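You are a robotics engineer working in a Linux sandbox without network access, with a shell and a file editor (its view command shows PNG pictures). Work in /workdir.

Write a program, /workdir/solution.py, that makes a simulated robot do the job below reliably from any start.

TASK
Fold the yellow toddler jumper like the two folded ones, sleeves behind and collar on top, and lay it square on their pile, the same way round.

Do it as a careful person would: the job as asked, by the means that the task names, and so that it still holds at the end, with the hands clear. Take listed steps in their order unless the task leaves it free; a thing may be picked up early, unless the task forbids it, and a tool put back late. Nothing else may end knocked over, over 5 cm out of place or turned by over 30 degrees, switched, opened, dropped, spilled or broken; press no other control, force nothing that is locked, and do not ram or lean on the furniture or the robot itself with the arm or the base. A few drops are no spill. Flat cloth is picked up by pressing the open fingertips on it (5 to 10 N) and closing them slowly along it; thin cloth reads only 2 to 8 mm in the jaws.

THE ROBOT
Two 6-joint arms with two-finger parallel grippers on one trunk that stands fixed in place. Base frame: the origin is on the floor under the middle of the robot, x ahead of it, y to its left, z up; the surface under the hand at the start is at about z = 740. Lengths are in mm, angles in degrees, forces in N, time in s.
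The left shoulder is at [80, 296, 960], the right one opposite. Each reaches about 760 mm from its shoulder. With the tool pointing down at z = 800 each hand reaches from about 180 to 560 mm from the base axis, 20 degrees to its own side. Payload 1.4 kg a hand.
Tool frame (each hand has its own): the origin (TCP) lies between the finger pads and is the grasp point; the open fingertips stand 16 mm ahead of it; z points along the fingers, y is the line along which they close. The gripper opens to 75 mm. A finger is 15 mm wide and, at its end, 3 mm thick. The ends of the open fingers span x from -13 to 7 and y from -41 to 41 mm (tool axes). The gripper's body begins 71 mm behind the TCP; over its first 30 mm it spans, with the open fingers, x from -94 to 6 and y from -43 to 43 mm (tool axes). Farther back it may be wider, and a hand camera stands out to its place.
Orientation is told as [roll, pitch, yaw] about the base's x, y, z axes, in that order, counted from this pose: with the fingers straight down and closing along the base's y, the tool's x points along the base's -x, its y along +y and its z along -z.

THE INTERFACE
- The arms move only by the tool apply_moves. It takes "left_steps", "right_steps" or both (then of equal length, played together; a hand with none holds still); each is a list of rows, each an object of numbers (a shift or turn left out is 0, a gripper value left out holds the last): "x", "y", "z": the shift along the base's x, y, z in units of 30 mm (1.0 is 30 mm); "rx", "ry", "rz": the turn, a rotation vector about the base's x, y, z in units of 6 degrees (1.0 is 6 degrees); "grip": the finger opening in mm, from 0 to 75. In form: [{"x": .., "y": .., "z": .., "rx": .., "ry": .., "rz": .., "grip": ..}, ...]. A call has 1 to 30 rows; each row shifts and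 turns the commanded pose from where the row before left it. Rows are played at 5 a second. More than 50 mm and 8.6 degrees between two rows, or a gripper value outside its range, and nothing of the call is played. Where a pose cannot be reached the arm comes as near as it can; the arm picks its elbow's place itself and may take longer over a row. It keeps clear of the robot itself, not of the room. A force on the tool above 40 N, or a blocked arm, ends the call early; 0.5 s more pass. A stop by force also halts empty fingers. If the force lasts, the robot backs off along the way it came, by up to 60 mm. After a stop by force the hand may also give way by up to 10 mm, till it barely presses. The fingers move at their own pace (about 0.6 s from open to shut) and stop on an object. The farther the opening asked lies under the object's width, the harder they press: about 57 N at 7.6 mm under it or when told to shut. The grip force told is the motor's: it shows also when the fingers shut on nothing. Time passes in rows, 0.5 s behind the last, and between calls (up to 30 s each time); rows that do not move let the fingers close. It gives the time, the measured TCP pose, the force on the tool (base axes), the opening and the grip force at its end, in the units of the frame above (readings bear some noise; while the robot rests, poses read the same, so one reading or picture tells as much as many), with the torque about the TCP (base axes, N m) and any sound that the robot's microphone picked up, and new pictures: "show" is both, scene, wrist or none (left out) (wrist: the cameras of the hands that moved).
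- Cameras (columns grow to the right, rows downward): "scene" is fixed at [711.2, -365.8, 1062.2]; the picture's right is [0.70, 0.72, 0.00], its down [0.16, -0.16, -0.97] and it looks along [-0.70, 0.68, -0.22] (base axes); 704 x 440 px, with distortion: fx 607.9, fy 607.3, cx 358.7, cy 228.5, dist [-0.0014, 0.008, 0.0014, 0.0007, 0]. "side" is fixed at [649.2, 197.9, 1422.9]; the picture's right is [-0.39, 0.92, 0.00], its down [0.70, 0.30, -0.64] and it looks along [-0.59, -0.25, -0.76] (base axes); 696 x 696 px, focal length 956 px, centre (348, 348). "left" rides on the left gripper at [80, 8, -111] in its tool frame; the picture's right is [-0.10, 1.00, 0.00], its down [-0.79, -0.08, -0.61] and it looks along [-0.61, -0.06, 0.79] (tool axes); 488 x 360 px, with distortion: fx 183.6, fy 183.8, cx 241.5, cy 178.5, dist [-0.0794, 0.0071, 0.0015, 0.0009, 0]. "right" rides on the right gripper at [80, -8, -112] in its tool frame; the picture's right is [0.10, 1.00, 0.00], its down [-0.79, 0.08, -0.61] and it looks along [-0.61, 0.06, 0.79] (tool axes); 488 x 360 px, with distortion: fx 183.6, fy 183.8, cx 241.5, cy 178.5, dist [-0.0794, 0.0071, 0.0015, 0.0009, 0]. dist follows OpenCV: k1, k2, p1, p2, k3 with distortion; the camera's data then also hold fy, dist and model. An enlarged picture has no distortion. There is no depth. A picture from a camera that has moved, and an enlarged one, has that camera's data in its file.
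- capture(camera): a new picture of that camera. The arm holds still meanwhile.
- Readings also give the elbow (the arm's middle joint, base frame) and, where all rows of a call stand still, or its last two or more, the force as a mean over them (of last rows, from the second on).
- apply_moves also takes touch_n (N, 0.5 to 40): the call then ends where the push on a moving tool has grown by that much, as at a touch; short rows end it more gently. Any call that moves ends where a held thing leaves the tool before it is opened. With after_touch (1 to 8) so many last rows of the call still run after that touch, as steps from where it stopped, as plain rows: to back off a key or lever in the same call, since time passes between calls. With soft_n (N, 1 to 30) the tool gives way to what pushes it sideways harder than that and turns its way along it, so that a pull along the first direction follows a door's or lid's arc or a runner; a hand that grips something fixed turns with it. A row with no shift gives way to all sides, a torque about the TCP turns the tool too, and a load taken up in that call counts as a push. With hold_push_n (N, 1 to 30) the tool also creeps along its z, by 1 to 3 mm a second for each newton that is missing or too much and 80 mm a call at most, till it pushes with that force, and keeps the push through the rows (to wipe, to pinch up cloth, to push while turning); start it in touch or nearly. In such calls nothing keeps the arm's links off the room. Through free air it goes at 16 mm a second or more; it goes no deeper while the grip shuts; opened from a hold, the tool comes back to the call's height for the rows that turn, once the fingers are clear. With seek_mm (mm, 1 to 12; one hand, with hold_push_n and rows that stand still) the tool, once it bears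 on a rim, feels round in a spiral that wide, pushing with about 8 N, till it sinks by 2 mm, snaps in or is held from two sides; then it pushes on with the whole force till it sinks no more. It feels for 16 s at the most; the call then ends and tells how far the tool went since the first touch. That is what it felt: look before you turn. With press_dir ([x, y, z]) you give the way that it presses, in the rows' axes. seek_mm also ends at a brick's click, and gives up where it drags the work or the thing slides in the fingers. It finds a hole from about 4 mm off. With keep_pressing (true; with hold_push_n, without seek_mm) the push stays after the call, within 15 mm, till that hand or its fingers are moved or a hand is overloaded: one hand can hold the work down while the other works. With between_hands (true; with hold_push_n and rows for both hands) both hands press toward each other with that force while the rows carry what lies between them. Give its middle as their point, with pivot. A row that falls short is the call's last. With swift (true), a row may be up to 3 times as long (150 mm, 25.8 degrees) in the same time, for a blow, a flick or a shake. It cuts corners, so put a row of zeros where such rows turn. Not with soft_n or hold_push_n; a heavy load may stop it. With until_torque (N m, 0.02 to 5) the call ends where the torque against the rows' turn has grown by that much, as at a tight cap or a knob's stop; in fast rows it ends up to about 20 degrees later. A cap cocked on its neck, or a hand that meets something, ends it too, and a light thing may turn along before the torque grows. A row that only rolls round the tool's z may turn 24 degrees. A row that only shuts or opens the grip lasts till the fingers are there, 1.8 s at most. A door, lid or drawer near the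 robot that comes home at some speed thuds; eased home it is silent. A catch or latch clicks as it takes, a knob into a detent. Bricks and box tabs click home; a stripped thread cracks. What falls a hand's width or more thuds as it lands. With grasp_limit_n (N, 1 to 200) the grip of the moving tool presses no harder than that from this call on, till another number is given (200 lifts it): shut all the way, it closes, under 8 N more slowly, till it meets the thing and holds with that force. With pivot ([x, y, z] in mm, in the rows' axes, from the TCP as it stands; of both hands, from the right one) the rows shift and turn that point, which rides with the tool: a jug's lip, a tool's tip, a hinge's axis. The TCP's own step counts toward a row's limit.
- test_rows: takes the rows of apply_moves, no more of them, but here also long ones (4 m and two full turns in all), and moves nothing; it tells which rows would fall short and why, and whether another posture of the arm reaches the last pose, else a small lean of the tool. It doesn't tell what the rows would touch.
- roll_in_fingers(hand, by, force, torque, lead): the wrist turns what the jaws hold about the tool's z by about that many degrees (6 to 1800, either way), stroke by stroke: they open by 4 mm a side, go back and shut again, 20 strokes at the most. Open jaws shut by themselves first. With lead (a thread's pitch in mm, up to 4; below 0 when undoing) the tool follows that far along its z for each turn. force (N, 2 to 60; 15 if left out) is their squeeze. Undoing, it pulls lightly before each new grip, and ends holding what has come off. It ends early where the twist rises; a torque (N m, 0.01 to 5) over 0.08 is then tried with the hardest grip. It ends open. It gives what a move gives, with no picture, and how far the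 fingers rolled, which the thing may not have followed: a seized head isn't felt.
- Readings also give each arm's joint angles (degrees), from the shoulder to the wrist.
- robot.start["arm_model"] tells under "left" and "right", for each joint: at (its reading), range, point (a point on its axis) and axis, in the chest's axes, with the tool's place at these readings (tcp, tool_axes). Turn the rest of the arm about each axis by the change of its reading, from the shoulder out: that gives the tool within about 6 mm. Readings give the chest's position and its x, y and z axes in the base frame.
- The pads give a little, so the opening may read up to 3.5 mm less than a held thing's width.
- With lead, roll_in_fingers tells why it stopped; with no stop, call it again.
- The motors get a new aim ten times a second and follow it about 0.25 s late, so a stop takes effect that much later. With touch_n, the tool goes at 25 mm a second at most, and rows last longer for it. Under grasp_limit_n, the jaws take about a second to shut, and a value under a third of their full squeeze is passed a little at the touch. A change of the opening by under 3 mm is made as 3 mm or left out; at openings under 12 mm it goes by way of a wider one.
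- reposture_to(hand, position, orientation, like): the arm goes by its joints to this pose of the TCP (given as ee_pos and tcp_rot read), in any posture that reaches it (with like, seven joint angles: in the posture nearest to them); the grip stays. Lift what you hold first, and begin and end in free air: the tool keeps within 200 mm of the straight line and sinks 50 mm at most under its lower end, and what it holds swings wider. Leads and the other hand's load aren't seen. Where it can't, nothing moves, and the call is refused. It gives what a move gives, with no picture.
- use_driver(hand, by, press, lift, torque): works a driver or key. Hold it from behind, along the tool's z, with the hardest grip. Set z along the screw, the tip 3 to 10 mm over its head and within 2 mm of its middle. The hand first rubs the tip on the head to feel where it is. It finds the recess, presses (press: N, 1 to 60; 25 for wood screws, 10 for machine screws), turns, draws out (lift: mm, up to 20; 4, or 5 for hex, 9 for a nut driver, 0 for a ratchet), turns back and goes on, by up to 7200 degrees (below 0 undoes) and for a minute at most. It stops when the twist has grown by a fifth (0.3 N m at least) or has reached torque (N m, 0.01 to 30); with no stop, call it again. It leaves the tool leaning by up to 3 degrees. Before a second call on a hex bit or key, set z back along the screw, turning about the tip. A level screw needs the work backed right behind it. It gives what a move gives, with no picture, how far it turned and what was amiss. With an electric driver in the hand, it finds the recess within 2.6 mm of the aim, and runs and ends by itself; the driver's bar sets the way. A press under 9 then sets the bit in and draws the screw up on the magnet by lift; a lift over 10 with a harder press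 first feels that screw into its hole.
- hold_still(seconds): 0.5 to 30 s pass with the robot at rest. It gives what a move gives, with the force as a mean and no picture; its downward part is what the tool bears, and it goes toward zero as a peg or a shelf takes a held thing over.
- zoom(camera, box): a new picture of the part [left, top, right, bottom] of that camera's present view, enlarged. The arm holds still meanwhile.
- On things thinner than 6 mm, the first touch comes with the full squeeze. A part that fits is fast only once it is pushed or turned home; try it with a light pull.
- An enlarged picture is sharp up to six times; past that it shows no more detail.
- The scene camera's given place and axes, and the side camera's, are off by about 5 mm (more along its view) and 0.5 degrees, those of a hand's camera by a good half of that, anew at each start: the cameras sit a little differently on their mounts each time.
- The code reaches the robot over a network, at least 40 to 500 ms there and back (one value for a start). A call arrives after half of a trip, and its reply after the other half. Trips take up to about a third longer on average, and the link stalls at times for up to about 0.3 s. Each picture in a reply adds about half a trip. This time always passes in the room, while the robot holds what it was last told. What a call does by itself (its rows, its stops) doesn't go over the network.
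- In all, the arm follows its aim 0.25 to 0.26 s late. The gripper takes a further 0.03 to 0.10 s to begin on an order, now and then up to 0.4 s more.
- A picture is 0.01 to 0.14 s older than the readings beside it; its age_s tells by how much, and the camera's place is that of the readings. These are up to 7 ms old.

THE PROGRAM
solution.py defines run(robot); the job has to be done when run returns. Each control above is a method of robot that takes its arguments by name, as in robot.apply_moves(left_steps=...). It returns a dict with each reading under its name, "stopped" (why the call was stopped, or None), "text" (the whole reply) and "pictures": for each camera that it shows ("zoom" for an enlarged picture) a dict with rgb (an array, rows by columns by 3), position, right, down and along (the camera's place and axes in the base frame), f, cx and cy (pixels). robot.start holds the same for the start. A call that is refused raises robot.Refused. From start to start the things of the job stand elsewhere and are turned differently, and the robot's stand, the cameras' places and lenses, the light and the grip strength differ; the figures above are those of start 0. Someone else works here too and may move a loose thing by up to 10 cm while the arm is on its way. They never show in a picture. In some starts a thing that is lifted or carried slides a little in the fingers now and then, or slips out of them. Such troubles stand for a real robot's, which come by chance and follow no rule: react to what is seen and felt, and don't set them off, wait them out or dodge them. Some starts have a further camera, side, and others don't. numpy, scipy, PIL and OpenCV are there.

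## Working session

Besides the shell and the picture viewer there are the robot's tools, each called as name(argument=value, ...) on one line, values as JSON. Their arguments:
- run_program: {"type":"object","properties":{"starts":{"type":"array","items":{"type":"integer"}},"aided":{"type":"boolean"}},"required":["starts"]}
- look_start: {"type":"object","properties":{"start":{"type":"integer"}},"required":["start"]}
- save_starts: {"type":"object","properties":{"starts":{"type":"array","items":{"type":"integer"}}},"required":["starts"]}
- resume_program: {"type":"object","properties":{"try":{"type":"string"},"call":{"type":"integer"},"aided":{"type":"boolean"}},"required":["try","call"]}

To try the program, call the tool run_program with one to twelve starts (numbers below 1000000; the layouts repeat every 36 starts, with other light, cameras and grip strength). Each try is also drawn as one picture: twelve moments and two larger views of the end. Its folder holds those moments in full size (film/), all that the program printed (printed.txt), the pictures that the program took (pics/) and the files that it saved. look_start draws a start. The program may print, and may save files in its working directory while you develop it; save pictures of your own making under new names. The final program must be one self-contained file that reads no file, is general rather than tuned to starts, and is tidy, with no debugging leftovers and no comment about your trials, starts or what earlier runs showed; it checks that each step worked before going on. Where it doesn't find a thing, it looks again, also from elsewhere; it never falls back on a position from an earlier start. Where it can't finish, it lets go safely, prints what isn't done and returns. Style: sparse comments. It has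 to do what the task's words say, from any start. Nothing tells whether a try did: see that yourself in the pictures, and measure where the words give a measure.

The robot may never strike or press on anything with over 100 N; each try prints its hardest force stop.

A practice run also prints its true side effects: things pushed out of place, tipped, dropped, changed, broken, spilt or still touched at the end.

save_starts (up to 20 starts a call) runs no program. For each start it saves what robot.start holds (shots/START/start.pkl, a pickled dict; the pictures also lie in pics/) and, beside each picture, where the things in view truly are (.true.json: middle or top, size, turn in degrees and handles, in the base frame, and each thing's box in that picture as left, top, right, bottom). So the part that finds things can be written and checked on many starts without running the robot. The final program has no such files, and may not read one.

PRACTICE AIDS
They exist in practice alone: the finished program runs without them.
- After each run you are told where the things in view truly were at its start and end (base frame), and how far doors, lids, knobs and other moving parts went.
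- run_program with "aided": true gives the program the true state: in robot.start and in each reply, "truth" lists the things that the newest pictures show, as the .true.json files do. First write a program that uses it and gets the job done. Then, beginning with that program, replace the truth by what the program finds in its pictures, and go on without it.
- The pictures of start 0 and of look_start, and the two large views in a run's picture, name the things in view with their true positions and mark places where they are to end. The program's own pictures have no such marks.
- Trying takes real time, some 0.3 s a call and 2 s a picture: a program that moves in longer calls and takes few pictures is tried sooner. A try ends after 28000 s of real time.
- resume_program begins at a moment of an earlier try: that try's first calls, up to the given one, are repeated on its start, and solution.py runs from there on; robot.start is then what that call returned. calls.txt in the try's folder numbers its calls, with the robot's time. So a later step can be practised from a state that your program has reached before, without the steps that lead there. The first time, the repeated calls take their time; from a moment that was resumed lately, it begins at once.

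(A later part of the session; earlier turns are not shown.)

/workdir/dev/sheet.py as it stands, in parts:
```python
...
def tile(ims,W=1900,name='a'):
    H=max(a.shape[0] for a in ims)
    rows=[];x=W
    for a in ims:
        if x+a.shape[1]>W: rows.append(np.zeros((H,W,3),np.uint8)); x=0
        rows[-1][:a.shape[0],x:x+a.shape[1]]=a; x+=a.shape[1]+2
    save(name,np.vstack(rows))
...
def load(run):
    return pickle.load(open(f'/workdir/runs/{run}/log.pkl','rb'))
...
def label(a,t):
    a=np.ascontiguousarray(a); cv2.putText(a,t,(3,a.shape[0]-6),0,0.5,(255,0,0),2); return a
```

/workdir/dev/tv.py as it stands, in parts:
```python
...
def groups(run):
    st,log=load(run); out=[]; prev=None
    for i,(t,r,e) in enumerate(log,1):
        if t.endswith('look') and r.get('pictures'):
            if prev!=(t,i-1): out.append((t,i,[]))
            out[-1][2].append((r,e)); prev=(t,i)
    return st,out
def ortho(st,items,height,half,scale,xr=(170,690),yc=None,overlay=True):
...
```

```bash
cd /workdir/dev; for s in 24 25 26 27 28 29 30 31 32 33 34 35; do echo "== $s"; grep "NOTE\|    | [rl]\|^test\|stopped in" ../runs/027_start$s/log.txt | grep -v "moved?\|NOTE jumper\|NOTE body" | sed 's/NOTE //; s/variant.*bite/bite/' | cut -c1-150 | tr '\n' ';' | cut -c1-1300; echo; done; python3 tv.py 027 24,25,28,29,32,33,34,35 check_pile 150 0.62
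```

```text
== 24
bite': 35, 'opening': 56, 'force': 7, 'skew': 38, 'drop': 14, 'w': 57};pinch 0 [3.2, 3.2];pinch 0 [2.2, 2.2];widths [[159, 177, 197, 199, 179, 162, 128], [153, 176, 198, 195, 172, 154, 128]];turn in left [180. 203. 175.   4.];pinch 0 [3.6];turn in right [180. 201. 175.   4.];pinch 0 [3.6];widths [[106, 104, 99, 101, 108, 101, 102], [99, 94, 91, 93, 95, 97, 97]];cuff left [279.  97.];pinch 0 [4.0];widths [[108, 106, 101, 103, 102, 98, 100], [96, 94, 92, 93, 95, 97, 97]];strip middle [419.  -1.] yaw 11.1 size 358 x 198 out 11 spots 19 10 hem 358;pinch 0 [1.8, 1.8];pile middle [ 340. -506.] yaw 0.2 size 170 x 171 out 4;packet middle [532.  22.] yaw 9.9 size 179 x 209 out 11;clamp 7.6 [449.  51. 714.];test every row is in reach;end 30;on pile middle [ 343. -500.] yaw 2.9 size 177 x 204 out 9 off [3. 6.];

== 25
bite': 45, 'opening': 66, 'force': 7, 'skew': 38, 'drop': 14, 'w': 57};pinch 0 [3.2, 3.4];pinch 0 [2.1, 2.2];widths [[162, 186, 211, 215, 189, 165, 132], [151, 170, 191, 191, 168, 152, 127]];turn in left [180. 218. 175.  -1.];pinch 0 [3.2];turn in right [180. 195. 175.   6.];pinch 0 [2.9];widths [[108, 99, 95, 96, 101, 105, 107], [94, 92, 91, 93, 92, 97, 94]];turn in left [ 55. 109.  55.  74.];pinch 0 [3.9];widths [[104, 104, 101, 102, 103, 105, 106], [90, 90, 92, 92, 92, 97, 94]];strip middle [414.  -5.] yaw 12.3 size 358 x 195 out 12 spots 16 16 hem 357;pinch 0 [1.8, 2.0];pile middle [ 294. -608.] yaw 0.4 size 170 x 171 out 3;packet middle [531.  20.] yaw 11.8 size 187 x 205 out 8;clamp 8.3 [453.  48. 714.];test every row is in reach;end 30;on pile middle [ 301. -608.] yaw 6.4 size 175 x 200 out 13 off [7. 0.];

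== 26
bite': 55, 'opening': 75, 'force': 7, 'skew': 38, 'drop': 14, 'w': 57};pinch 0 [4.0, 3.7];pinch 0 [2.2, 2.2];widths [[151, 171, 195, 205, 184, 169, 159], [158, 167, 183, 172, 158, 146, 132]];turn in left [180. 205. 175.   3.];pinch 0 [4.0];turn in right [170. 183. 165.  10.];pinch 0 [1.9];widths [[102, 96, 91, 93, 95, 98, 99], [119, 108, 89, 91, 90, 92, 94]];turn in right [ 45. 119.  45.  64.];pinch 0 [4.3];widths [[95, 93, 90, 93, 95, 96, 98], [91, 99, 98, 96, 91, 91, 93]];strip middle [417.  -2.] yaw 10.6 size 359 x 189 out 11 spots 18 13 hem 359;#70 fold_in_half/take/pinch apply_moves t=188.0 real 1251 stopped in row 4 (right hand): the held thing left the tool; the commanded pose is now the m;pinch 0 [2.5, 0.0];pinch 1 [5.0, 2.8];pile middle [ 389. -552.] yaw 0.9 size 170 x 171 out 3;packet middle [536.  32.] yaw 15.0 size 195 x 201 out 11;clamp 27.0 [462.  59. 713.];STOP the fingers closed on nothing;on pile middle [498. -66.] yaw 15.6 size 156 x 159 out 24 off [109. 486.];

== 27
bite': 45, 'opening': 66, 'force': 11, 'skew': 38, 'drop': 14, 'w': 57};pinch 0 [3.8, 2.9];pinch 0 [2.6, 2.2];widths [[151, 164, 187, 176, 152, 141, 124], [159, 177, 185, 190, 176, 156, 123]];turn in left [170. 188. 165.   8.];pinch 0 [3.5];turn in right [180. 186. 175.   9.];pinch 0 [4.2];widths [[90, 88, 87, 91, 97, 100, 102], [97, 95, 94, 94, 93, 102, 101]];strip middle [423.   5.] yaw 12.1 size 353 x 187 out 12 spots 15 17 hem 354;pinch 0 [1.0, 4.2];FAILED Refused('the controller broke the call off; the robot may have moved') [('do', 768), ('attempt', 542), ('fold_in_half', 671), ('move', 389), (';

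== 28
bite': 35, 'opening': 56, 'force': 7, 'skew': 38, 'drop': 14, 'w': 57};pinch 0 [3.2, 3.2];pinch 0 [2.1, 2.1];widths [[158, 166, 186, 177, 161, 151, 133], [151, 163, 183, 182, 162, 149, 124]];turn in left [165. 186. 160.   9.];pinch 0 [4.5];turn in right [180. 187. 175.   8.];pinch 0 [3.5];widths [[91, 83, 86, 95, 130, 94, 99], [96, 98, 94, 93, 91, 93, 89]];cuff left [262. 119.];pinch 0 [1.4];widths [[93, 82, 88, 94, 99, 100, 88], [96, 98, 93, 92, 90, 94, 89]];strip middle [416. -14.] yaw 13.3 size 358 x 187 out 10 spots 14 17 hem 358;pinch 0 [1.7, 2.1];pile middle [ 393. -454.] yaw 0.6 size 170 x 171 out 3;packet middle [519.  13.] yaw 10.2 size 175 x 204 out 16;clamp 10.6 [438.  42. 716.];test every row is in reach;end 30;on pile middle [ 394. -447.] yaw 12.6 size 175 x 181 out 9 off [1. 6.];

== 29
bite': 45, 'opening': 66, 'force': 7, 'skew': 38, 'drop': 14, 'w': 57};pinch 0 [3.6, 3.4];pinch 0 [2.6, 2.5];widths [[161, 179, 199, 202, 174, 157, 129], [153, 167, 190, 190, 169, 154, 122]];turn in left [180. 207. 175.   3.];pinch 0 [3.9];turn in right [180. 195. 175.   6.];pinch 0 [3.5];widths [[101, 99, 97, 98, 98, 105, 102], [99, 95, 92, 93, 91, 94, 96]];strip middle [420.  -2.] yaw 13.0 size 360 x 194 out 11 spots 15 15 hem 360;pinch 0 [2.2, 1.6];pile middle [ 349. -551.] yaw 1.1 size 171 x 171 out 4;packet middle [534.  24.] yaw 12.6 size 184 x 205 out 10;clamp 9.0 [456.  52. 714.];test every row is in reach;end 30;on pile middle [ 349. -544.] yaw 4.7 size 177 x 208 out 9 off [-1.  7.];

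== 30
bite': 55, 'opening': 75, 'force': 7, 'skew': 38, 'drop': 14, 'w': 57};pinch 0 [3.5, 3.5];pinch 0 [2.2, 2.6];widths [[151, 159, 184, 175, 153, 142, 122], [154, 164, 184, 173, 159, 148, 131]];turn in left [170. 184. 165.   9.];pinch 0 [3.8];turn in right [170. 184. 165.   9.];pinch 0 [2.9];widths [[87, 87, 88, 95, 111, 109, 86], [106, 99, 91, 93, 92, 92, 93]];cuff left [284. 115.];pinch 0 [1.9];widths [[85, 84, 86, 90, 94, 91, 86], [106, 98, 93, 94, 91, 92, 92]];strip middle [416.  -8.] yaw 13.3 size 359 x 184 out 10 spots 9 22 hem 359;    | left hand out of reach, approached as far as the arm can: row 6 (row 6: the arm would meet the robot's body; short by 15.0 mm and 3.0 degrees);STOP out of reach;strip middle [411.  -9.] yaw 14.1 size 355 x 192 out 12 spots 8 21 hem 355;    | left hand out of reach, approached as far as the arm can: row 4 (row 4: the arm would meet the robot's body; short by 6.0 mm and 1.0 degrees);STOP out of reach;strip middle [412.  -9.] yaw 14.2 size 353 x 191 out 11 spots 8 20 hem 353;    | left hand out of reach, approached as far as the arm can: row 5 (row 5: the arm would meet the robot's body; short by 6.0 mm and 1.0 degrees);STOP out of reach;    | left hand out of reach, approached as far as the arm can: row 2 (row 2: the arm would meet the robot's b

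== 31
bite': 45, 'opening': 66, 'force': 11, 'skew': 38, 'drop': 14, 'w': 57};pinch 0 [3.8, 3.5];pinch 0 [2.4, 2.4];widths [[161, 170, 187, 174, 155, 143, 134], [150, 163, 179, 175, 154, 138, 121]];turn in left [160. 188. 155.   8.];pinch 0 [3.8];turn in right [180. 181. 175.  10.];pinch 0 [3.5];widths [[91, 81, 92, 99, 104, 96, 87], [97, 99, 94, 95, 100, 100, 96]];strip middle [418. -14.] yaw 11.7 size 357 x 186 out 17 spots 11 20 hem 356;#57 fold_in_half/take/pinch apply_moves t=150.1 real 875 stopped in row 5 (left hand): the force on the tool passed its limit at 40 N (the readings ar;STOP stopped in row 5 (left hand): the force on the tool passed its limit at 40 N (the readings are from after the stop); the commanded pose is now th;strip middle [415. -14.] yaw 12.0 size 351 x 193 out 16 spots 9 18 hem 351;    | left hand out of reach, approached as far as the arm can: row 6 (row 6: the arm would meet the robot's body; short by 5.0 mm and 1.0 degrees);STOP out of reach;    | left hand out of reach, approached as far as the arm can: row 1 (row 1: the arm would meet the robot's body; short by 44.0 mm and 0.0 degrees);strip middle [408.  -6.] yaw 8.5 size 350 x 199 out 11 spots 6 19 hem 349;    | left hand out of reach, approached as far as the arm can: row 5 (row 5: the arm would meet

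== 32
bite': 35, 'opening': 56, 'force': 7, 'skew': 38, 'drop': 14, 'w': 57};pinch 0 [3.4, 3.5];pinch 0 [2.6, 2.2];widths [[152, 165, 185, 180, 167, 155, 125], [160, 169, 188, 182, 168, 156, 130]];turn in left [170. 186. 165.   9.];pinch 0 [3.2];turn in right [175. 190. 170.   8.];pinch 0 [1.8];widths [[124, 115, 104, 110, 113, 110, 108], [107, 103, 98, 99, 97, 98, 95]];turn in left [ 55. 129.  55.  54.];pinch 0 [3.9];widths [[118, 114, 108, 111, 114, 114, 109], [104, 104, 98, 99, 97, 98, 95]];strip middle [408.   0.] yaw 13.3 size 358 x 212 out 12 spots 19 12 hem 357;pinch 0 [2.0, 0.9];pile middle [ 385. -454.] yaw 0.6 size 170 x 171 out 4;packet middle [510.  31.] yaw 10.1 size 184 x 226 out 9;clamp 7.2 [425.  58. 715.];test every row is in reach;end 30;on pile middle [ 393. -347.] yaw 5.0 size 195 x 240 out 9 off [  8. 107.];

== 33
bite': 45, 'opening': 66, 'force': 7, 'skew': 38, 'drop': 14, 'w': 57};pinch 0 [2.6, 2.6];pinch 0 [2.1, 2.1];widths [[157, 171, 190, 184, 159, 141, 123], [162, 179, 201, 199, 173, 159, 134]];turn in left [175. 192. 170.   7.];pinch 0 [2.6];turn in right [180. 204. 175.   3.];pinch 0 [3.9];widths [[108, 100, 97, 97, 98, 96, 95], [94, 91, 88, 90, 92, 94, 95]];turn in left [ 45. 108.  45.  75.];pinch 0 [4.2];widths [[115, 107, 102, 100, 100, 96, 94], [88, 87, 89, 91, 94, 94, 95]];strip middle [414.   8.] yaw 9.7 size 360 x 193 out 11 spots 18 11 hem 359;pinch 0 [1.8, 2.1];pile middle [ 352. -553.] yaw 0.3 size 170 x 171 out 3;packet middle [528.  26.] yaw 9.6 size 184 x 206 out 10;clamp 8.8 [452.  56. 713.];test every row is in reach;end 30;on pile middle [ 351. -543.] yaw 4.7 size 179 x 201 out 11 off [-1. 10.];

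== 34
bite': 55, 'opening': 75, 'force': 7, 'skew': 38, 'drop': 14, 'w': 57};pinch 0 [3.5, 3.4];pinch 0 [2.2, 2.2];widths [[157, 172, 194, 190, 170, 153, 125], [156, 162, 176, 166, 160, 150, 129]];turn in left [175. 196. 170.   6.];pinch 0 [3.8];turn in right [165. 177. 160.  12.];pinch 0 [2.9];widths [[87, 91, 88, 92, 101, 93, 92], [96, 100, 110, 129, 158, 98, 100]];cuff right [270. 152.];pinch 0 [1.9];widths [[88, 90, 88, 92, 101, 95, 94], [101, 120, 126, 121, 114, 104, 91]];strip middle [417. -16.] yaw 11.2 size 355 x 210 out 10 spots 12 22 hem 355;pinch 0 [1.9, 1.6];pile middle [ 288. -558.] yaw 0.6 size 169 x 171 out 3;packet middle [522.   0.] yaw 6.8 size 174 x 243 out 11;clamp 9.0 [463.  36. 714.];test every row is in reach;end 30;on pile middle [ 287. -552.] yaw 4.4 size 172 x 221 out 13 off [-0.  6.];

== 35
bite': 45, 'opening': 66, 'force': 11, 'skew': 38, 'drop': 14, 'w': 57};pinch 0 [3.8, 3.8];pinch 0 [2.2, 2.2];widths [[153, 174, 195, 202, 179, 164, 120], [161, 170, 185, 171, 153, 137, 133]];turn in left [180. 203. 175.   4.];pinch 0 [4.5];turn in right [170. 186. 165.   9.];pinch 0 [2.0];widths [[104, 97, 92, 94, 97, 99, 96], [114, 109, 100, 99, 101, 98, 100]];turn in right [ 45. 115.  45.  68.];pinch 0 [3.6];widths [[95, 87, 91, 92, 96, 99, 95], [120, 110, 104, 103, 104, 99, 99]];strip middle [417. -12.] yaw 11.6 size 357 x 197 out 13 spots 14 17 hem 357;pinch 0 [2.3, 2.7];pile middle [ 274. -556.] yaw 0.1 size 169 x 170 out 3;packet middle [522.   9.] yaw 8.4 size 174 x 212 out 9;clamp 9.4 [442.  31. 695.];test every row is in reach;end 30;on pile middle [ 307. -530.] yaw 8.6 size 225 x 174 out 24 off [32. 26.];
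```

View /workdir/v/a.png

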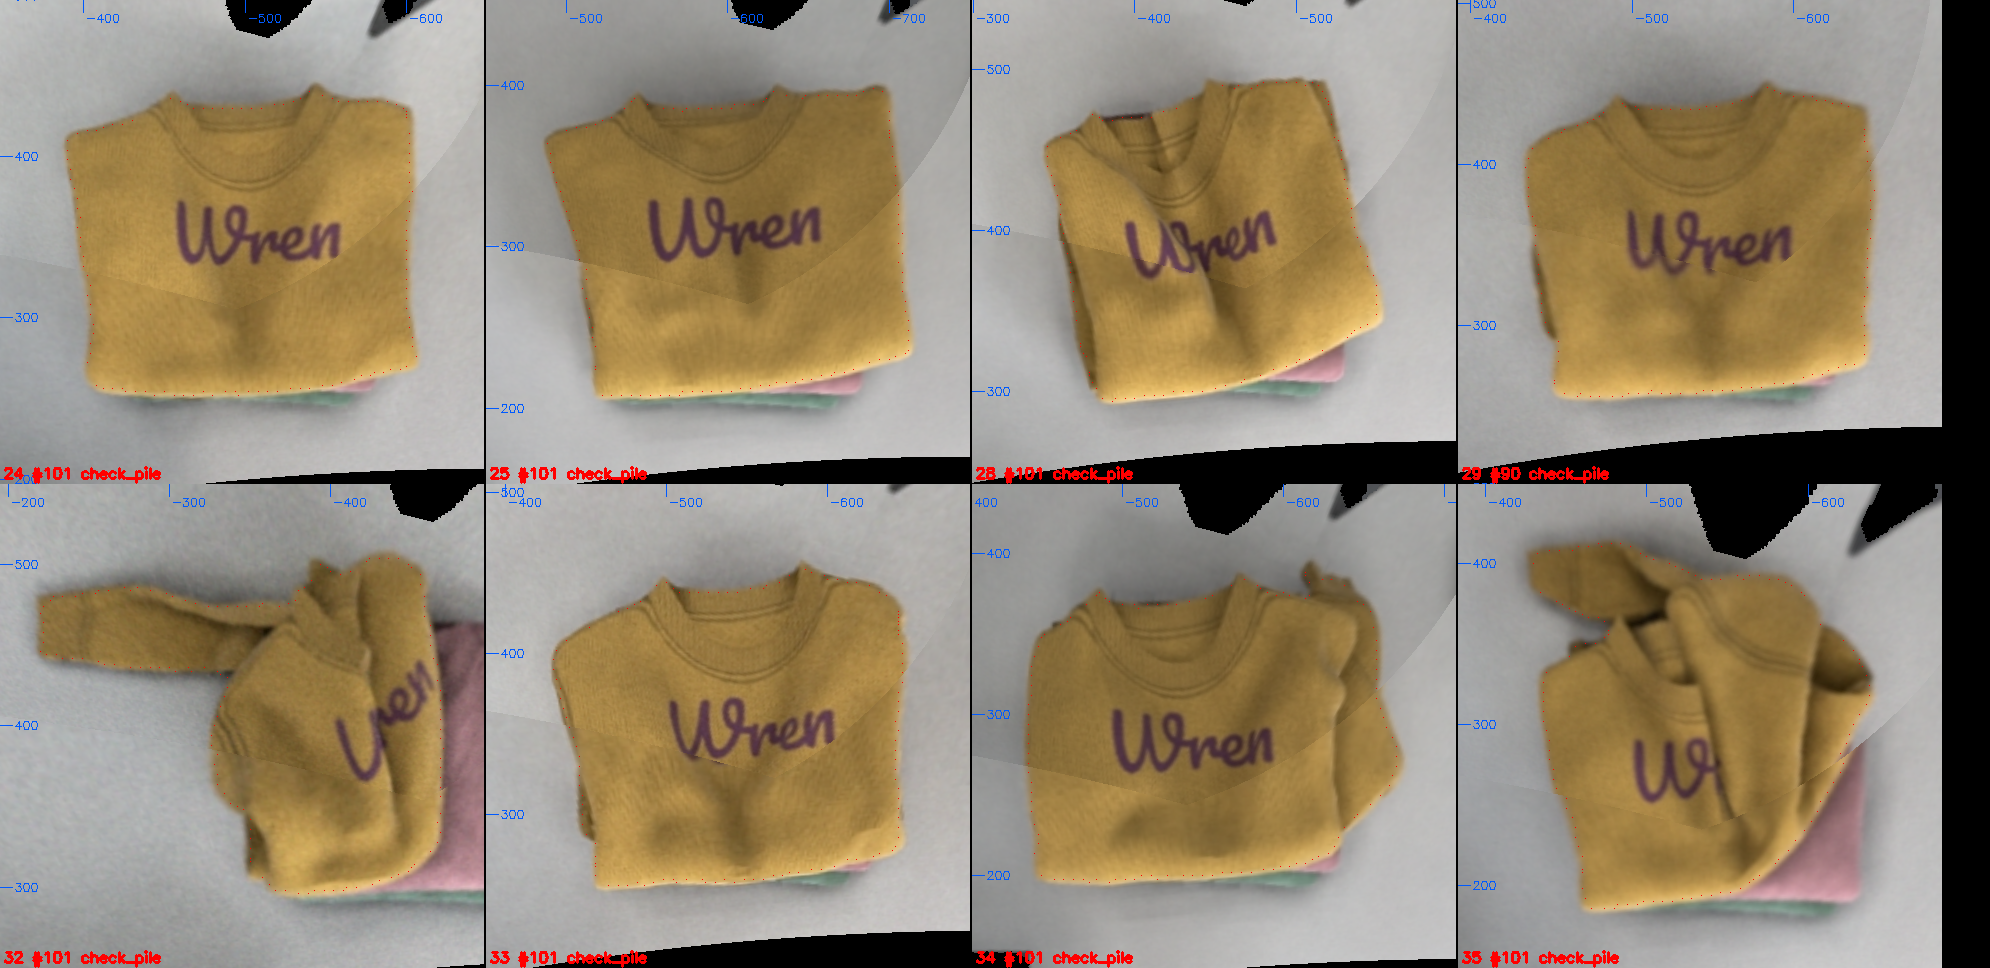

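```bash
cd /workdir/dev && python3 tv.py 027 24,25,26,27,28,29,30,31,32,33,34,35 survey:2,survey:3 220 1.78 7 c && cp ../v/a.png ../v/b.png && cat > tl.py <<'E'
"""tl.py RUN starts offsets half scale height: the surveys counted back from the one before find_pile / the end"""
exec(open('tv.py').read().split("if __name__")[0])
n,starts=sys.argv[1],sys.argv[2].split(','); ims=[]
for s in starts:
    st,gs=groups(f'{n}_start{s}'); log=load(f'{n}_start{s}')[1]
    sv=[g for g in gs if 'survey' in g[0]]
    first=[i for i,(t,r,e) in enumerate(log,1) if t.startswith('fold_in_half')]
    if not first: continue
    k=max(j for j,g in enumerate(sv) if g[1]<first[0])
    for o in sys.argv[3].split(','):
        if k+int(o)<len(sv):
            t,i,items=sv[k+int(o)]; ims.append(label(ortho(st,items,18 if int(o)>0 else 8,float(sys.argv[4]),float(sys.argv[5]),None),f'{s} #{i}'))
tile(ims,1990)
E
python3 tl.py 027 24,25,26,27,28,29,30,31,32,33,34,35 0,1 200 1.62
```

```text
(no output)
```

View /workdir/v/b.png

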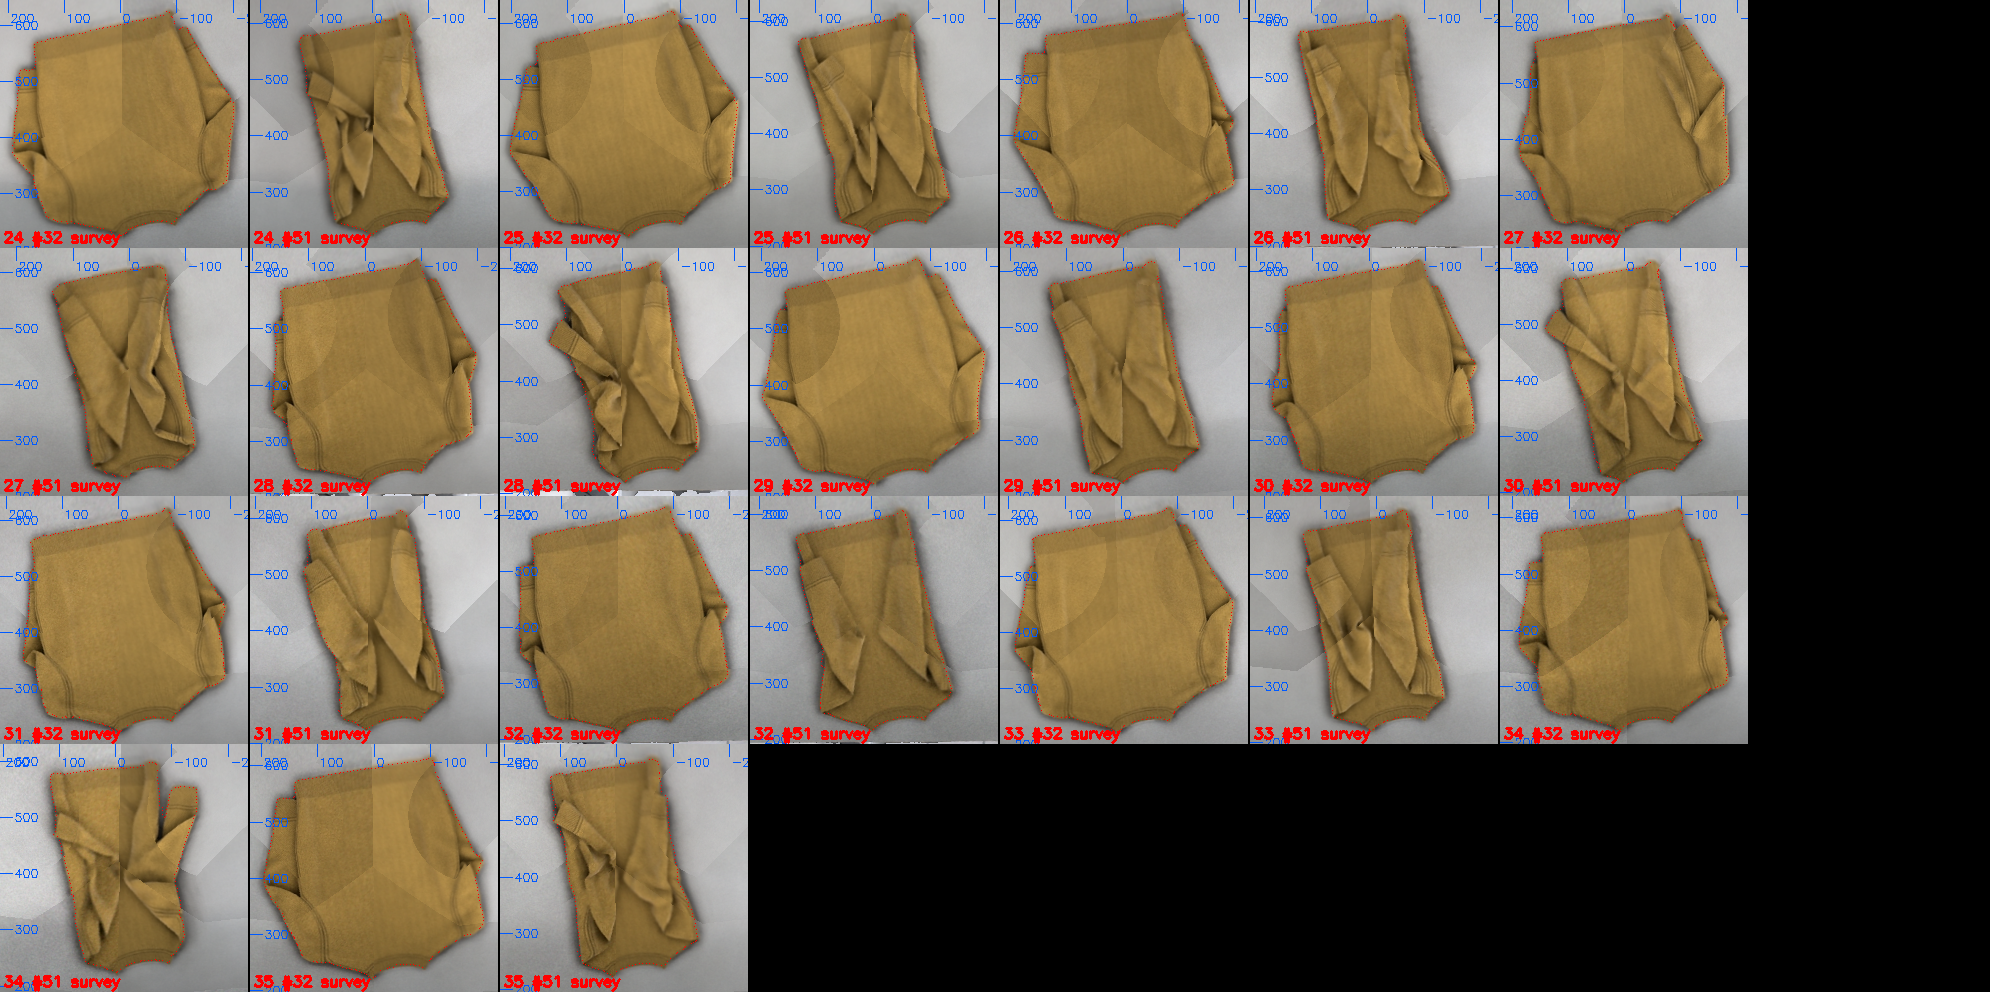

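View /workdir/v/a.png

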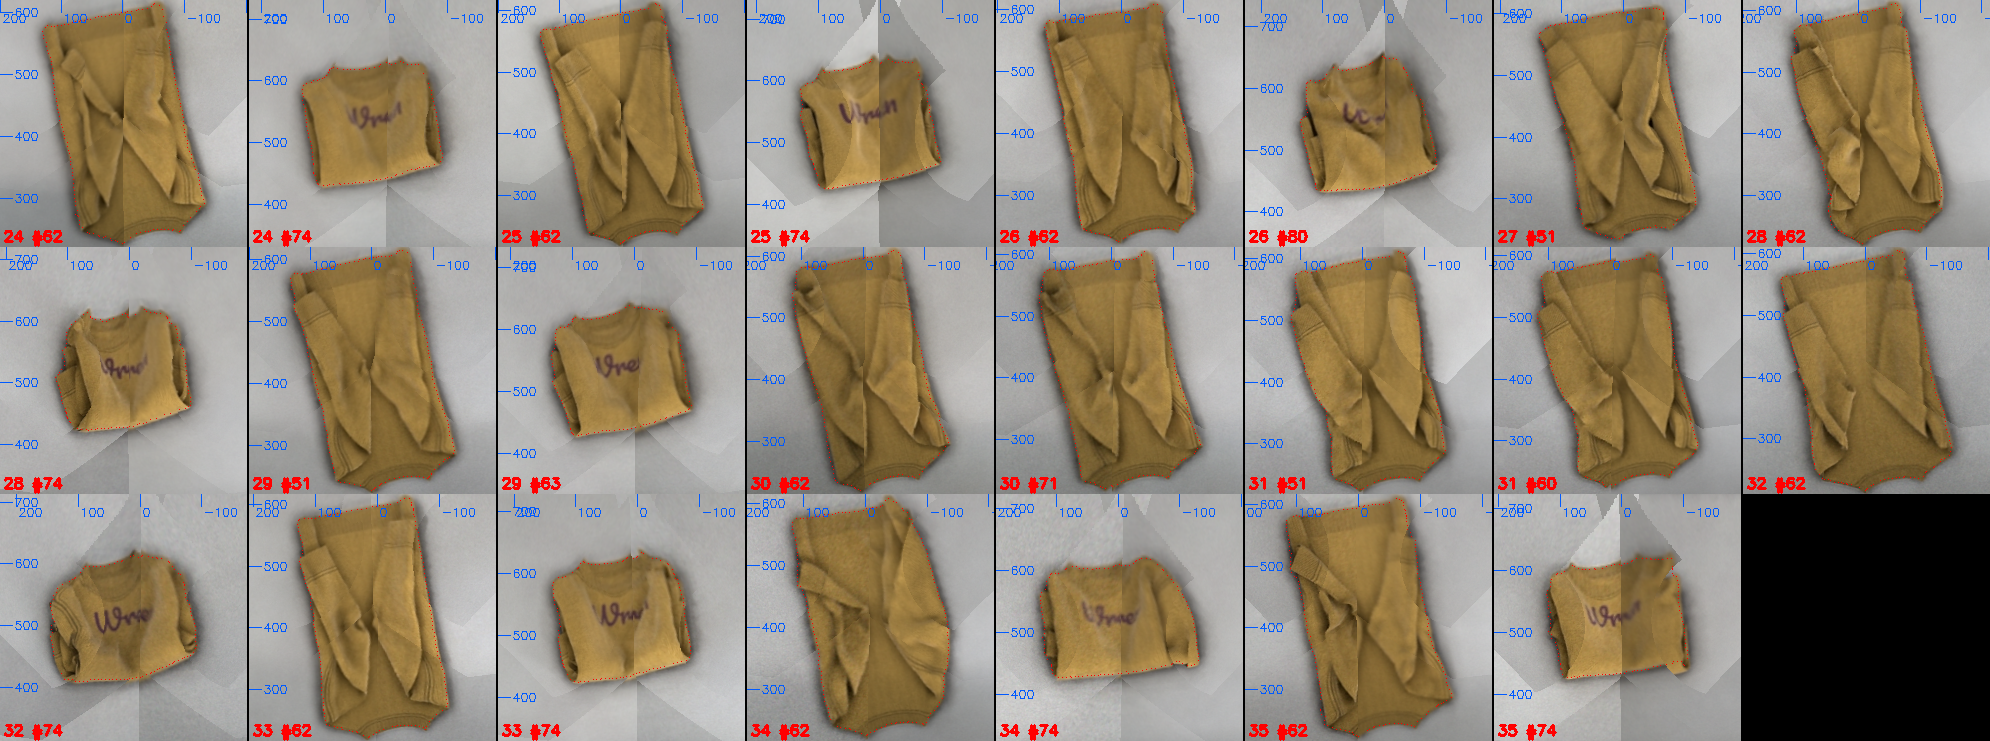

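```bash
cd /workdir/dev && python3 - <<'E'
from sheet import load
st,log=load('027_start24')
for t,r,e in log:
    if 'find_pile' in t:
        for x in r['truth']:
            if x['name'].startswith('folded'): print(x)
        break
for x in log[-1][1]['truth']: print(x)
E
cat > t33.py <<'E'
exec(open('tv.py').read().split("if __name__")[0])
ims=[]
for s in ('24','29'):
    st,gs=groups(f'027_start{s}')
    t,i,items=[g for g in gs if 'find_pile' in g[0]][-1]
    for h in (51,26):
        for it in items[-2:]:
            ims.append(label(ortho(st,[it],h,130,0.55,(222,482),{'24':-504,'29':-554}[s],False),f'{s} h{h}'))
tile(ims,1990)
E
python3 t33.py; cp ../v/a.png ../v/b.png; python3 tv.py 027 24,25,26,27,28,29,30,31,32,33,34,35 survey:1 250 1.52 5 c
```

```text
{'name': 'folded toddler jumper', 'centre': [352.0, -504.0, 778.0], 'size': [184.0, 183.0, 26.0], 'yaw': -89.0, 'tilt': 0, 'foot_top_z': [766.0, 791.0]}
{'name': 'folded toddler jumper', 'centre': [346.0, -497.0, 753.0], 'size': [184.0, 183.0, 26.0], 'yaw': -91.0, 'tilt': 0, 'foot_top_z': [739.0, 767.0]}
{'name': 'yellow toddler jumper', 'centre': [338.0, -499.0, 804.0], 'corners': [[277.0, -601.0, 812.0], [436.0, -597.0, 812.0], [421.0, -387.0, 803.0], [267.0, -402.0, 802.0]], 'top_z': 828.0, 'own_corners': [[351.0, -411.0, 809.0], [403.0, -539.0, 797.0], [410.0, -548.0, 802.0], [413.0, -422.0, 800.0]], 'lies_open': 0.26, 'neck': [446.0, -499.0, 788.0]}
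{'name': 'folded toddler jumper', 'centre': [352.0, -504.0, 778.0], 'size': [184.0, 183.0, 26.0], 'yaw': -89.0, 'tilt': 0, 'foot_top_z': [766.0, 791.0]}
{'name': 'folded toddler jumper', 'centre': [346.0, -497.0, 753.0], 'size': [184.0, 183.0, 26.0], 'yaw': -91.0, 'tilt': 0, 'foot_top_z': [739.0, 767.0]}
{'name': 'green muslin', 'centre': [408.0, -801.0, 758.0], 'corners': [[476.0, -887.0, 755.0], [510.0, -717.0, 753.0], [368.0, -734.0, 755.0], [370.0, -882.0, 741.0]], 'top_z': 798.0, 'own_corners': [[396.0, -804.0, 741.0], [370.0, -882.0, 741.0], [476.0, -855.0, 741.0], [507.0, -723.0, 741.0]], 'lies_open': 0.29}
```

View /workdir/v/b.png

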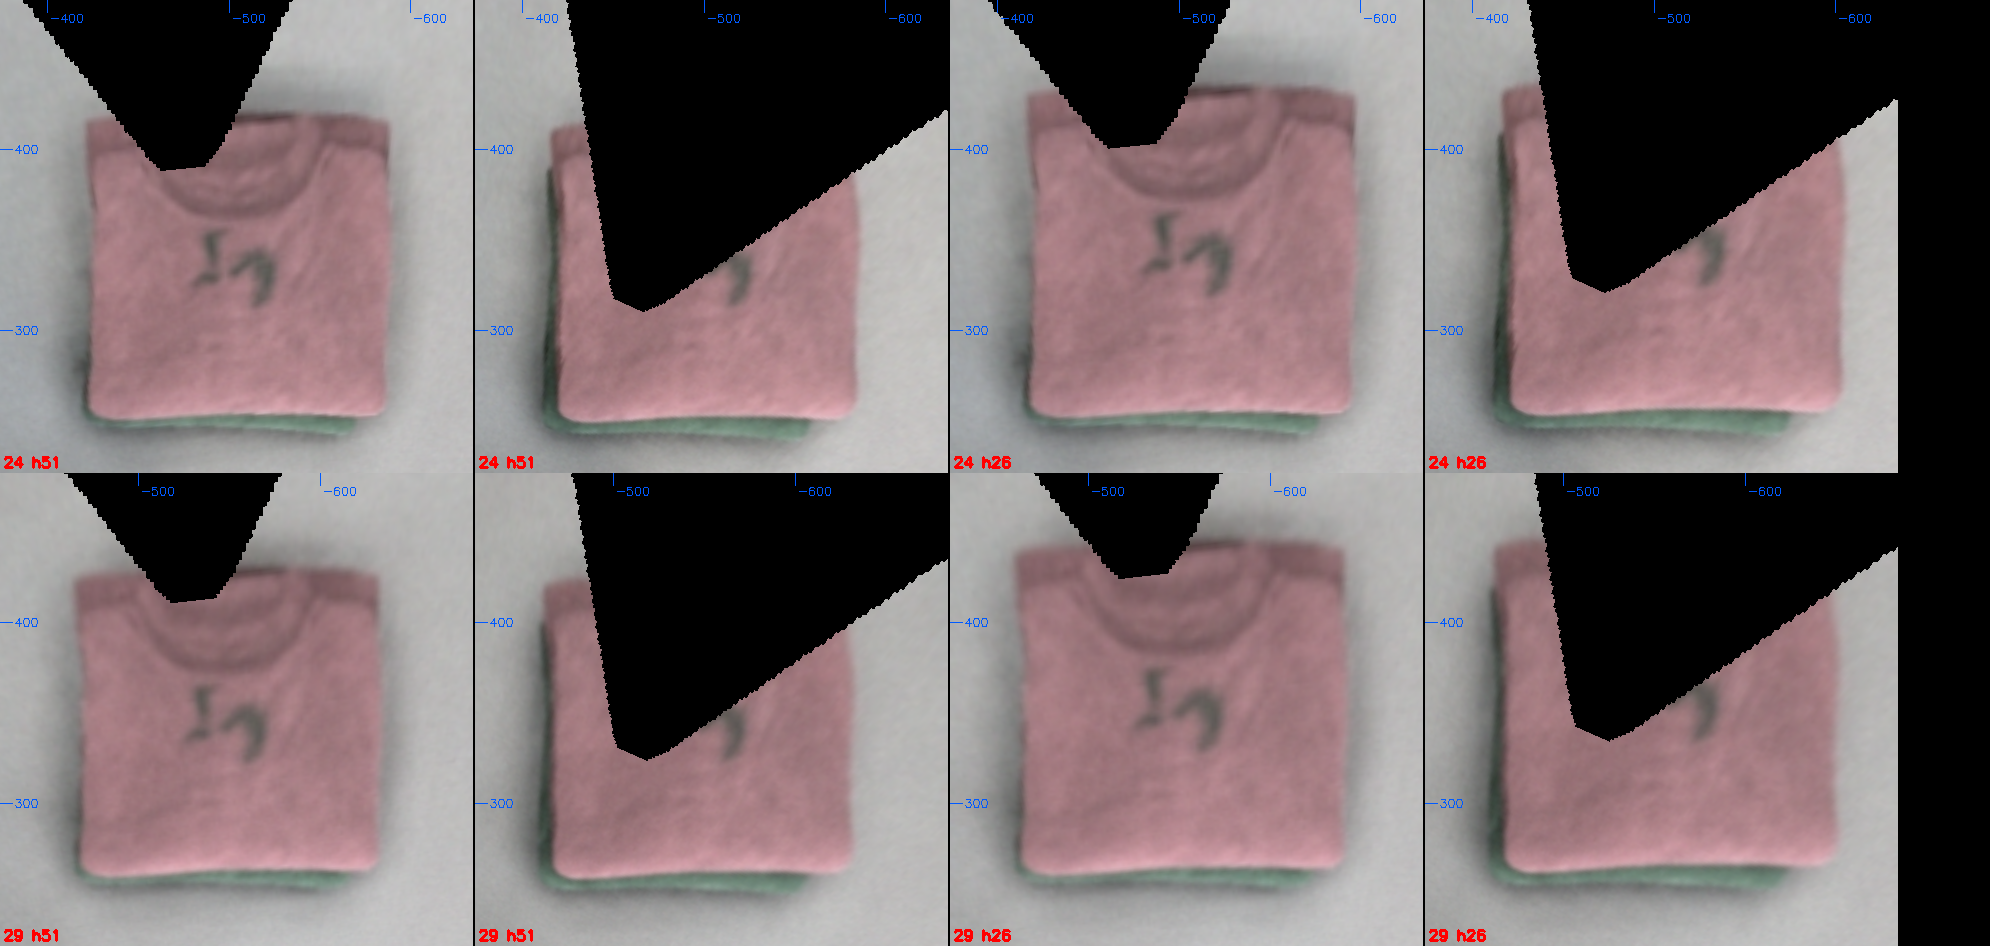

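View /workdir/v/a.png

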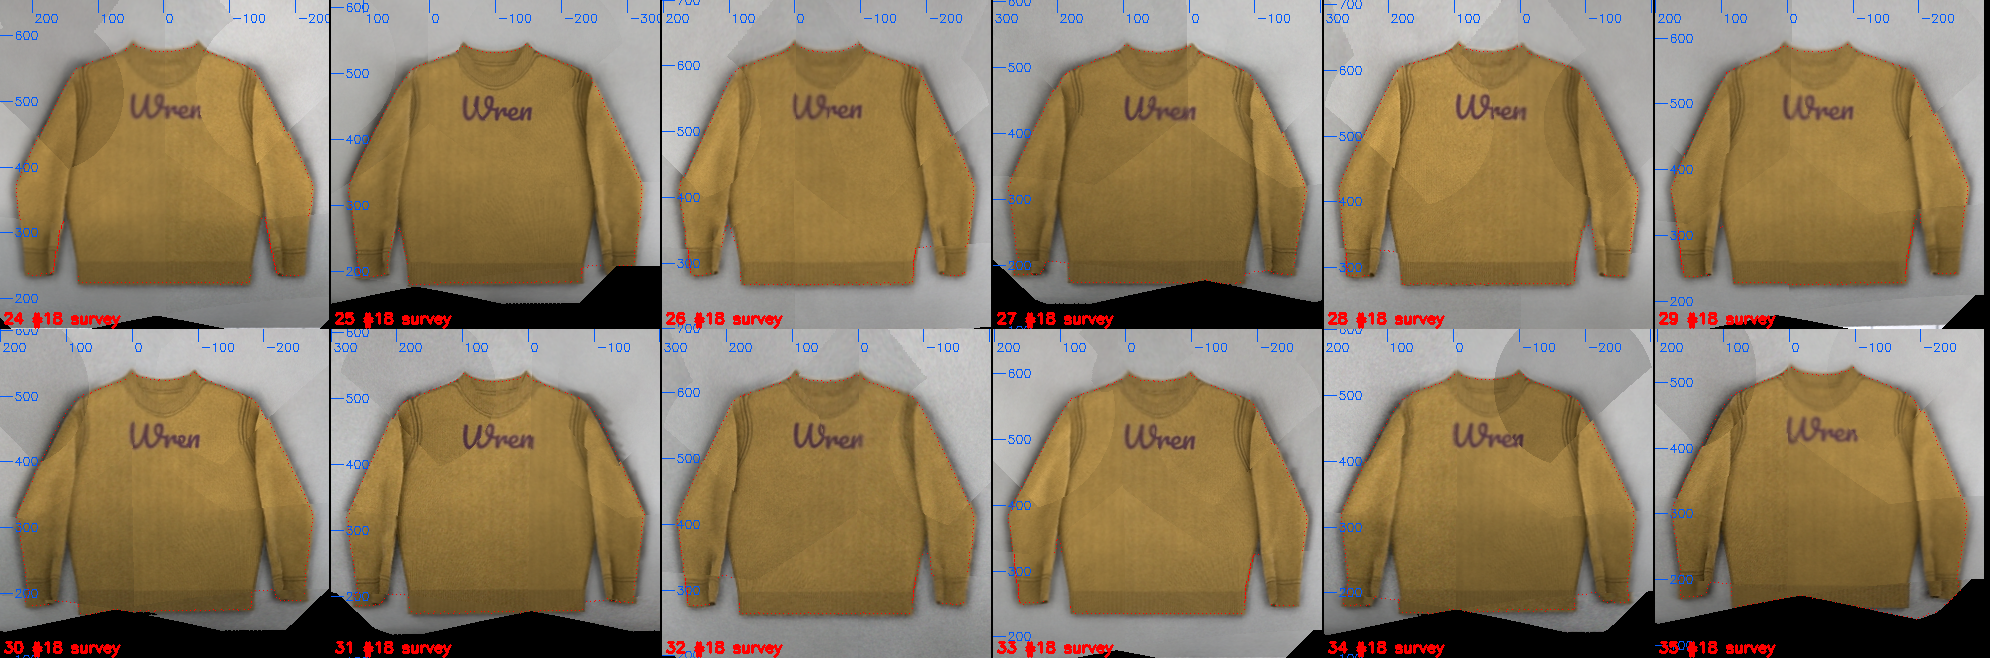

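```bash
cd /workdir/dev && python3 tv.py 027 29,28,34,31 survey:2 220 0.89 7 c; tail -3 ../runs/027_start27/calls.txt; tail -12 ../runs/027_start27/log.txt | cut -c1-160; grep -A3 "#57 \|#56 " ../runs/027_start31/log.txt | cut -c1-150; for s in 24 25 26 28 29 32 33 34 35; do echo == $s; grep "NOTE jumper" ../runs/027_start$s/log.txt | cut -c1-200; grep -B4 "NOTE clamp" ../runs/027_start$s/log.txt | grep "^    r" | cut -c1-130; done
```

```text
57 145.3 s apply_moves
58 147.9 s apply_moves
59 149.4 s apply_moves
    r 1 tip [289.6 -85.9 781.9] [-12.9, -34.5, 106.8] err [3.8 0.5 0.9] F [0.2, -1.0, 0.6] w 35.8 0.0
#57 fold_in_half/take/pinch apply_moves t=145.3 real 892 
    l 6 tip [260.7  45.1 745.2] [8.1, -32.1, -82.3] err [ 20.  -23.   18.5] F [-1.6, -0.4, 9.4] w 35.8 0.1
    r 6 tip [286.6 -86.3 757. ] [-12.5, -34.4, 106.7] err [17.1 17.7 16.3] F [-0.4, -0.2, 8.8] w 35.8 0.1
#58 fold_in_half/take/pinch apply_moves t=147.9 real 923 
    l 9 tip [265.   44.4 746.2] [9.0, -32.2, -82.5] err [ 23.4 -24.   19.5] F [-0.9, 0.1, 7.5] w 3.5 8.7
    r 9 tip [289.2 -84.7 758. ] [-13.5, -34.7, 107.4] err [20.7 19.5 17.4] F [0.1, -1.1, 9.7] w 4.5 17.0
#59 fold_in_half/take/pinch apply_moves t=149.4 real 984 
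    l 4 tip [261.2  43.8 761.8] [8.0, -32.3, -82.3] err [ 0.5  2.2 -0.9] F [-1.5, -0.7, -1.0] w 1.0 49.9
    r 4 tip [286.1 -85.9 772.7] [-12.8, -35.0, 107.2] err [ 0.3  0.5 -0.8] F [2.4, 0.9, -1.5] w 4.2 15.8
NOTE pinch 0 [1.0, 4.2]
NOTE FAILED Refused('the controller broke the call off; the robot may have moved') [('do', 768), ('attempt', 542), ('fold_in_half', 671), ('move', 389), ('play'
#56 fold_in_half/take/pinch apply_moves t=148.4 real 860 
    l 1 tip [238.9  13.8 778.2] [7.9, -36.0, -78.8] err [-0.7  0.5 -0.9] F [0.6, -0.9, 1.0] w 36.0 0.0
    r 1 tip [ 279.8 -118.3  771.6] [-6.9, -32.7, 103.4] err [ 1.  -0.5  0.2] F [-1.6, 0.0, 0.7] w 36.0 0.0
#57 fold_in_half/take/pinch apply_moves t=150.1 real 875 stopped in row 5 (left hand): the force on the tool passed its limit at 40 N (the readings ar
    l 6 tip [239.3  14.7 755.3] [7.8, -35.8, -78.8] err [ 17.5 -26.1  22. ] F [0.0, 0.3, 0.3] w 36.0 0.1
    r 6 tip [ 280.1 -117.5  748.4] [-6.9, -32.9, 103.6] err [18.2 17.1 14.6] F [-0.5, 0.1, -0.1] w 36.0 0.0
NOTE STOP stopped in row 5 (left hand): the force on the tool passed its limit at 40 N (the readings are from after the stop); the commanded pose is n
== 24
NOTE jumper [593.6  -1.2 179.9] miss 0.7 18 [array([-0.8, -0.1,  0.4,  0.7, -3.2, -2.5]), array([ 0.2,  0.4, -0.2,  2.3,  0.4, -0.3])]
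    r 7 tip [443.6  66.1 753.2] [12.4, 37.5, -72.5] err [15.  16.6 34.3] F [-0.8, -0.8, 8.5] w 56.5 0.2
    r 10 tip [466.   71.3 758.5] [10.3, 38.6, -73.8] err [10.3 16.9 38.4] F [-2.1, -1.5, 7.5] w 7.6 38.3
== 25
NOTE jumper [ 548.8 -100.9  180. ] miss 0.8 18 [array([-0.2,  0.4, -0.3,  0.4, -0.1,  3.3]), array([ 0. ,  0.4, -0.3,  0.8,  0.2,  0.4])]
    r 7 tip [438.2  60.  749.9] [11.2, 36.9, -70.6] err [14.4 17.  33.3] F [-0.2, -0.8, 5.5] w 65.8 0.0
    r 10 tip [462.7  65.4 754.9] [8.5, 37.9, -72.3] err [ 7.3 15.5 36.7] F [-2.8, -0.9, 7.6] w 8.3 40.7
== 26
NOTE jumper [639.4 -47.4 180.2] miss 0.7 18 [array([ 0.7, -0.2,  0.4,  3.6,  2. , -2.1]), array([ 0.5,  0.2, -0.2,  1.2,  0.4, -1.4])]
    r 7 tip [451.7  62.4 751.2] [9.9, 37.4, -70.5] err [14.4 15.9 37.4] F [2.8, -0.7, 6.6] w 74.7 0.1
    r 10 tip [477.8  70.3 752.4] [6.4, 37.6, -72.5] err [ 4.9 14.3 37.2] F [-3.1, 0.3, 8.7] w 27.0 52.8
== 28
NOTE jumper [646.3  49.2 180. ] miss 0.8 18 [array([-0.3,  0.1, -0.2,  0.7, -0.7,  1.4]), array([-0.1, -0.1,  0.4,  1.3,  0.3,  0.5])]
    r 7 tip [434.3  59.3 754.5] [14.0, 38.0, -70.4] err [20.6 19.4 37.5] F [-1.7, -0.9, 6.9] w 56.1 0.1
    r 10 tip [454.   64.6 760.9] [10.9, 39.5, -72.2] err [13.6 19.8 42.5] F [-1.9, -1.2, 9.1] w 10.6 48.8
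== 29
NOTE jumper [598.3 -45.9 180.5] miss 0.8 18 [array([ 0.1,  0.4, -0.1,  4.4,  2.1,  5.1]), array([ 0.2,  0. , -0.8, -2.2, -0.6,  1.6])]
    r 7 tip [446.6  52.8 740.4] [8.0, 35.5, -71.4] err [18.5 16.9 34.8] F [0.2, -0.6, 7.6] w 65.6 0.1
    r 10 tip [469.5  61.2 746.2] [4.7, 36.7, -73.1] err [ 9.8 17.8 39.3] F [-3.5, -1.1, 8.8] w 9.0 52.3
== 32
NOTE jumper [634.8  49.8 180.2] miss 0.8 18 [array([-0.5,  0.1,  0.2,  3.1, -1.4,  0.3]), array([-0.4,  0.2,  0.2,  3.4, -1.5, -1.4])]
    r 9 tip [425.   79.6 755.2] [14.3, 37.2, -72.3] err [14.7 18.5 36.8] F [-1.8, -0.2, 6.6] w 56.0 0.1
    r 10 tip [445.4  86.1 760.5] [12.1, 38.5, -73.4] err [ 8.3 20.1 40.7] F [-2.5, -1.0, 9.7] w 7.2 28.1
== 33
NOTE jumper [606.5 -51.6 179.6] miss 0.8 18 [array([ 0.5,  0.1, -0.3, -2.5,  0.8, -0.8]), array([-0.7,  0.3, -0.3,  0.3, -1. ,  2.8])]
    r 7 tip [428.7  72.  745.7] [12.7, 35.4, -69.8] err [17.2 20.8 35.1] F [-0.4, -0.6, 6.0] w 66.3 0.0
    r 10 tip [451.3  76.8 751.3] [9.6, 36.2, -71.5] err [ 8.2 19.4 39.1] F [-3.0, -0.3, 9.2] w 8.8 52.6
== 34
NOTE jumper [540.1 -52.7 180.1] miss 0.8 18 [array([-0.5,  0.8, -0.5,  1.9, -2.4,  3.6]), array([ 0.6,  0.9, -0.5,  3.3,  1.1,  0.8])]
    r 7 tip [447.6  52.9 758.5] [14.1, 38.7, -74.1] err [13.5 15.4 34.7] F [-1.3, -2.1, 6.1] w 74.6 0.3
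    r 10 tip [478.8  59.2 763.1] [12.4, 39.6, -74.7] err [ 8.  17.4 37.5] F [-2.7, -0.8, 7.8] w 9.0 55.0
== 35
NOTE jumper [526.4 -50.4 179.5] miss 0.8 18 [array([ 1.4,  0.9, -0.8,  4.2,  3.2,  0.9]), array([-0.4,  1.7, -0.3,  6.3, -1.3, -0. ])]
    r 7 tip [451.2  64.6 762.9] [15.0, 37.6, -72.1] err [20.9 25.4 49.6] F [-0.4, 0.3, 8.3] w 66.1 0.7
    r 10 tip [473.3  68.3 764.7] [11.3, 38.7, -73.9] err [11.2 24.3 53. ] F [-2.4, -2.0, 11.2] w 9.4 56.9
```

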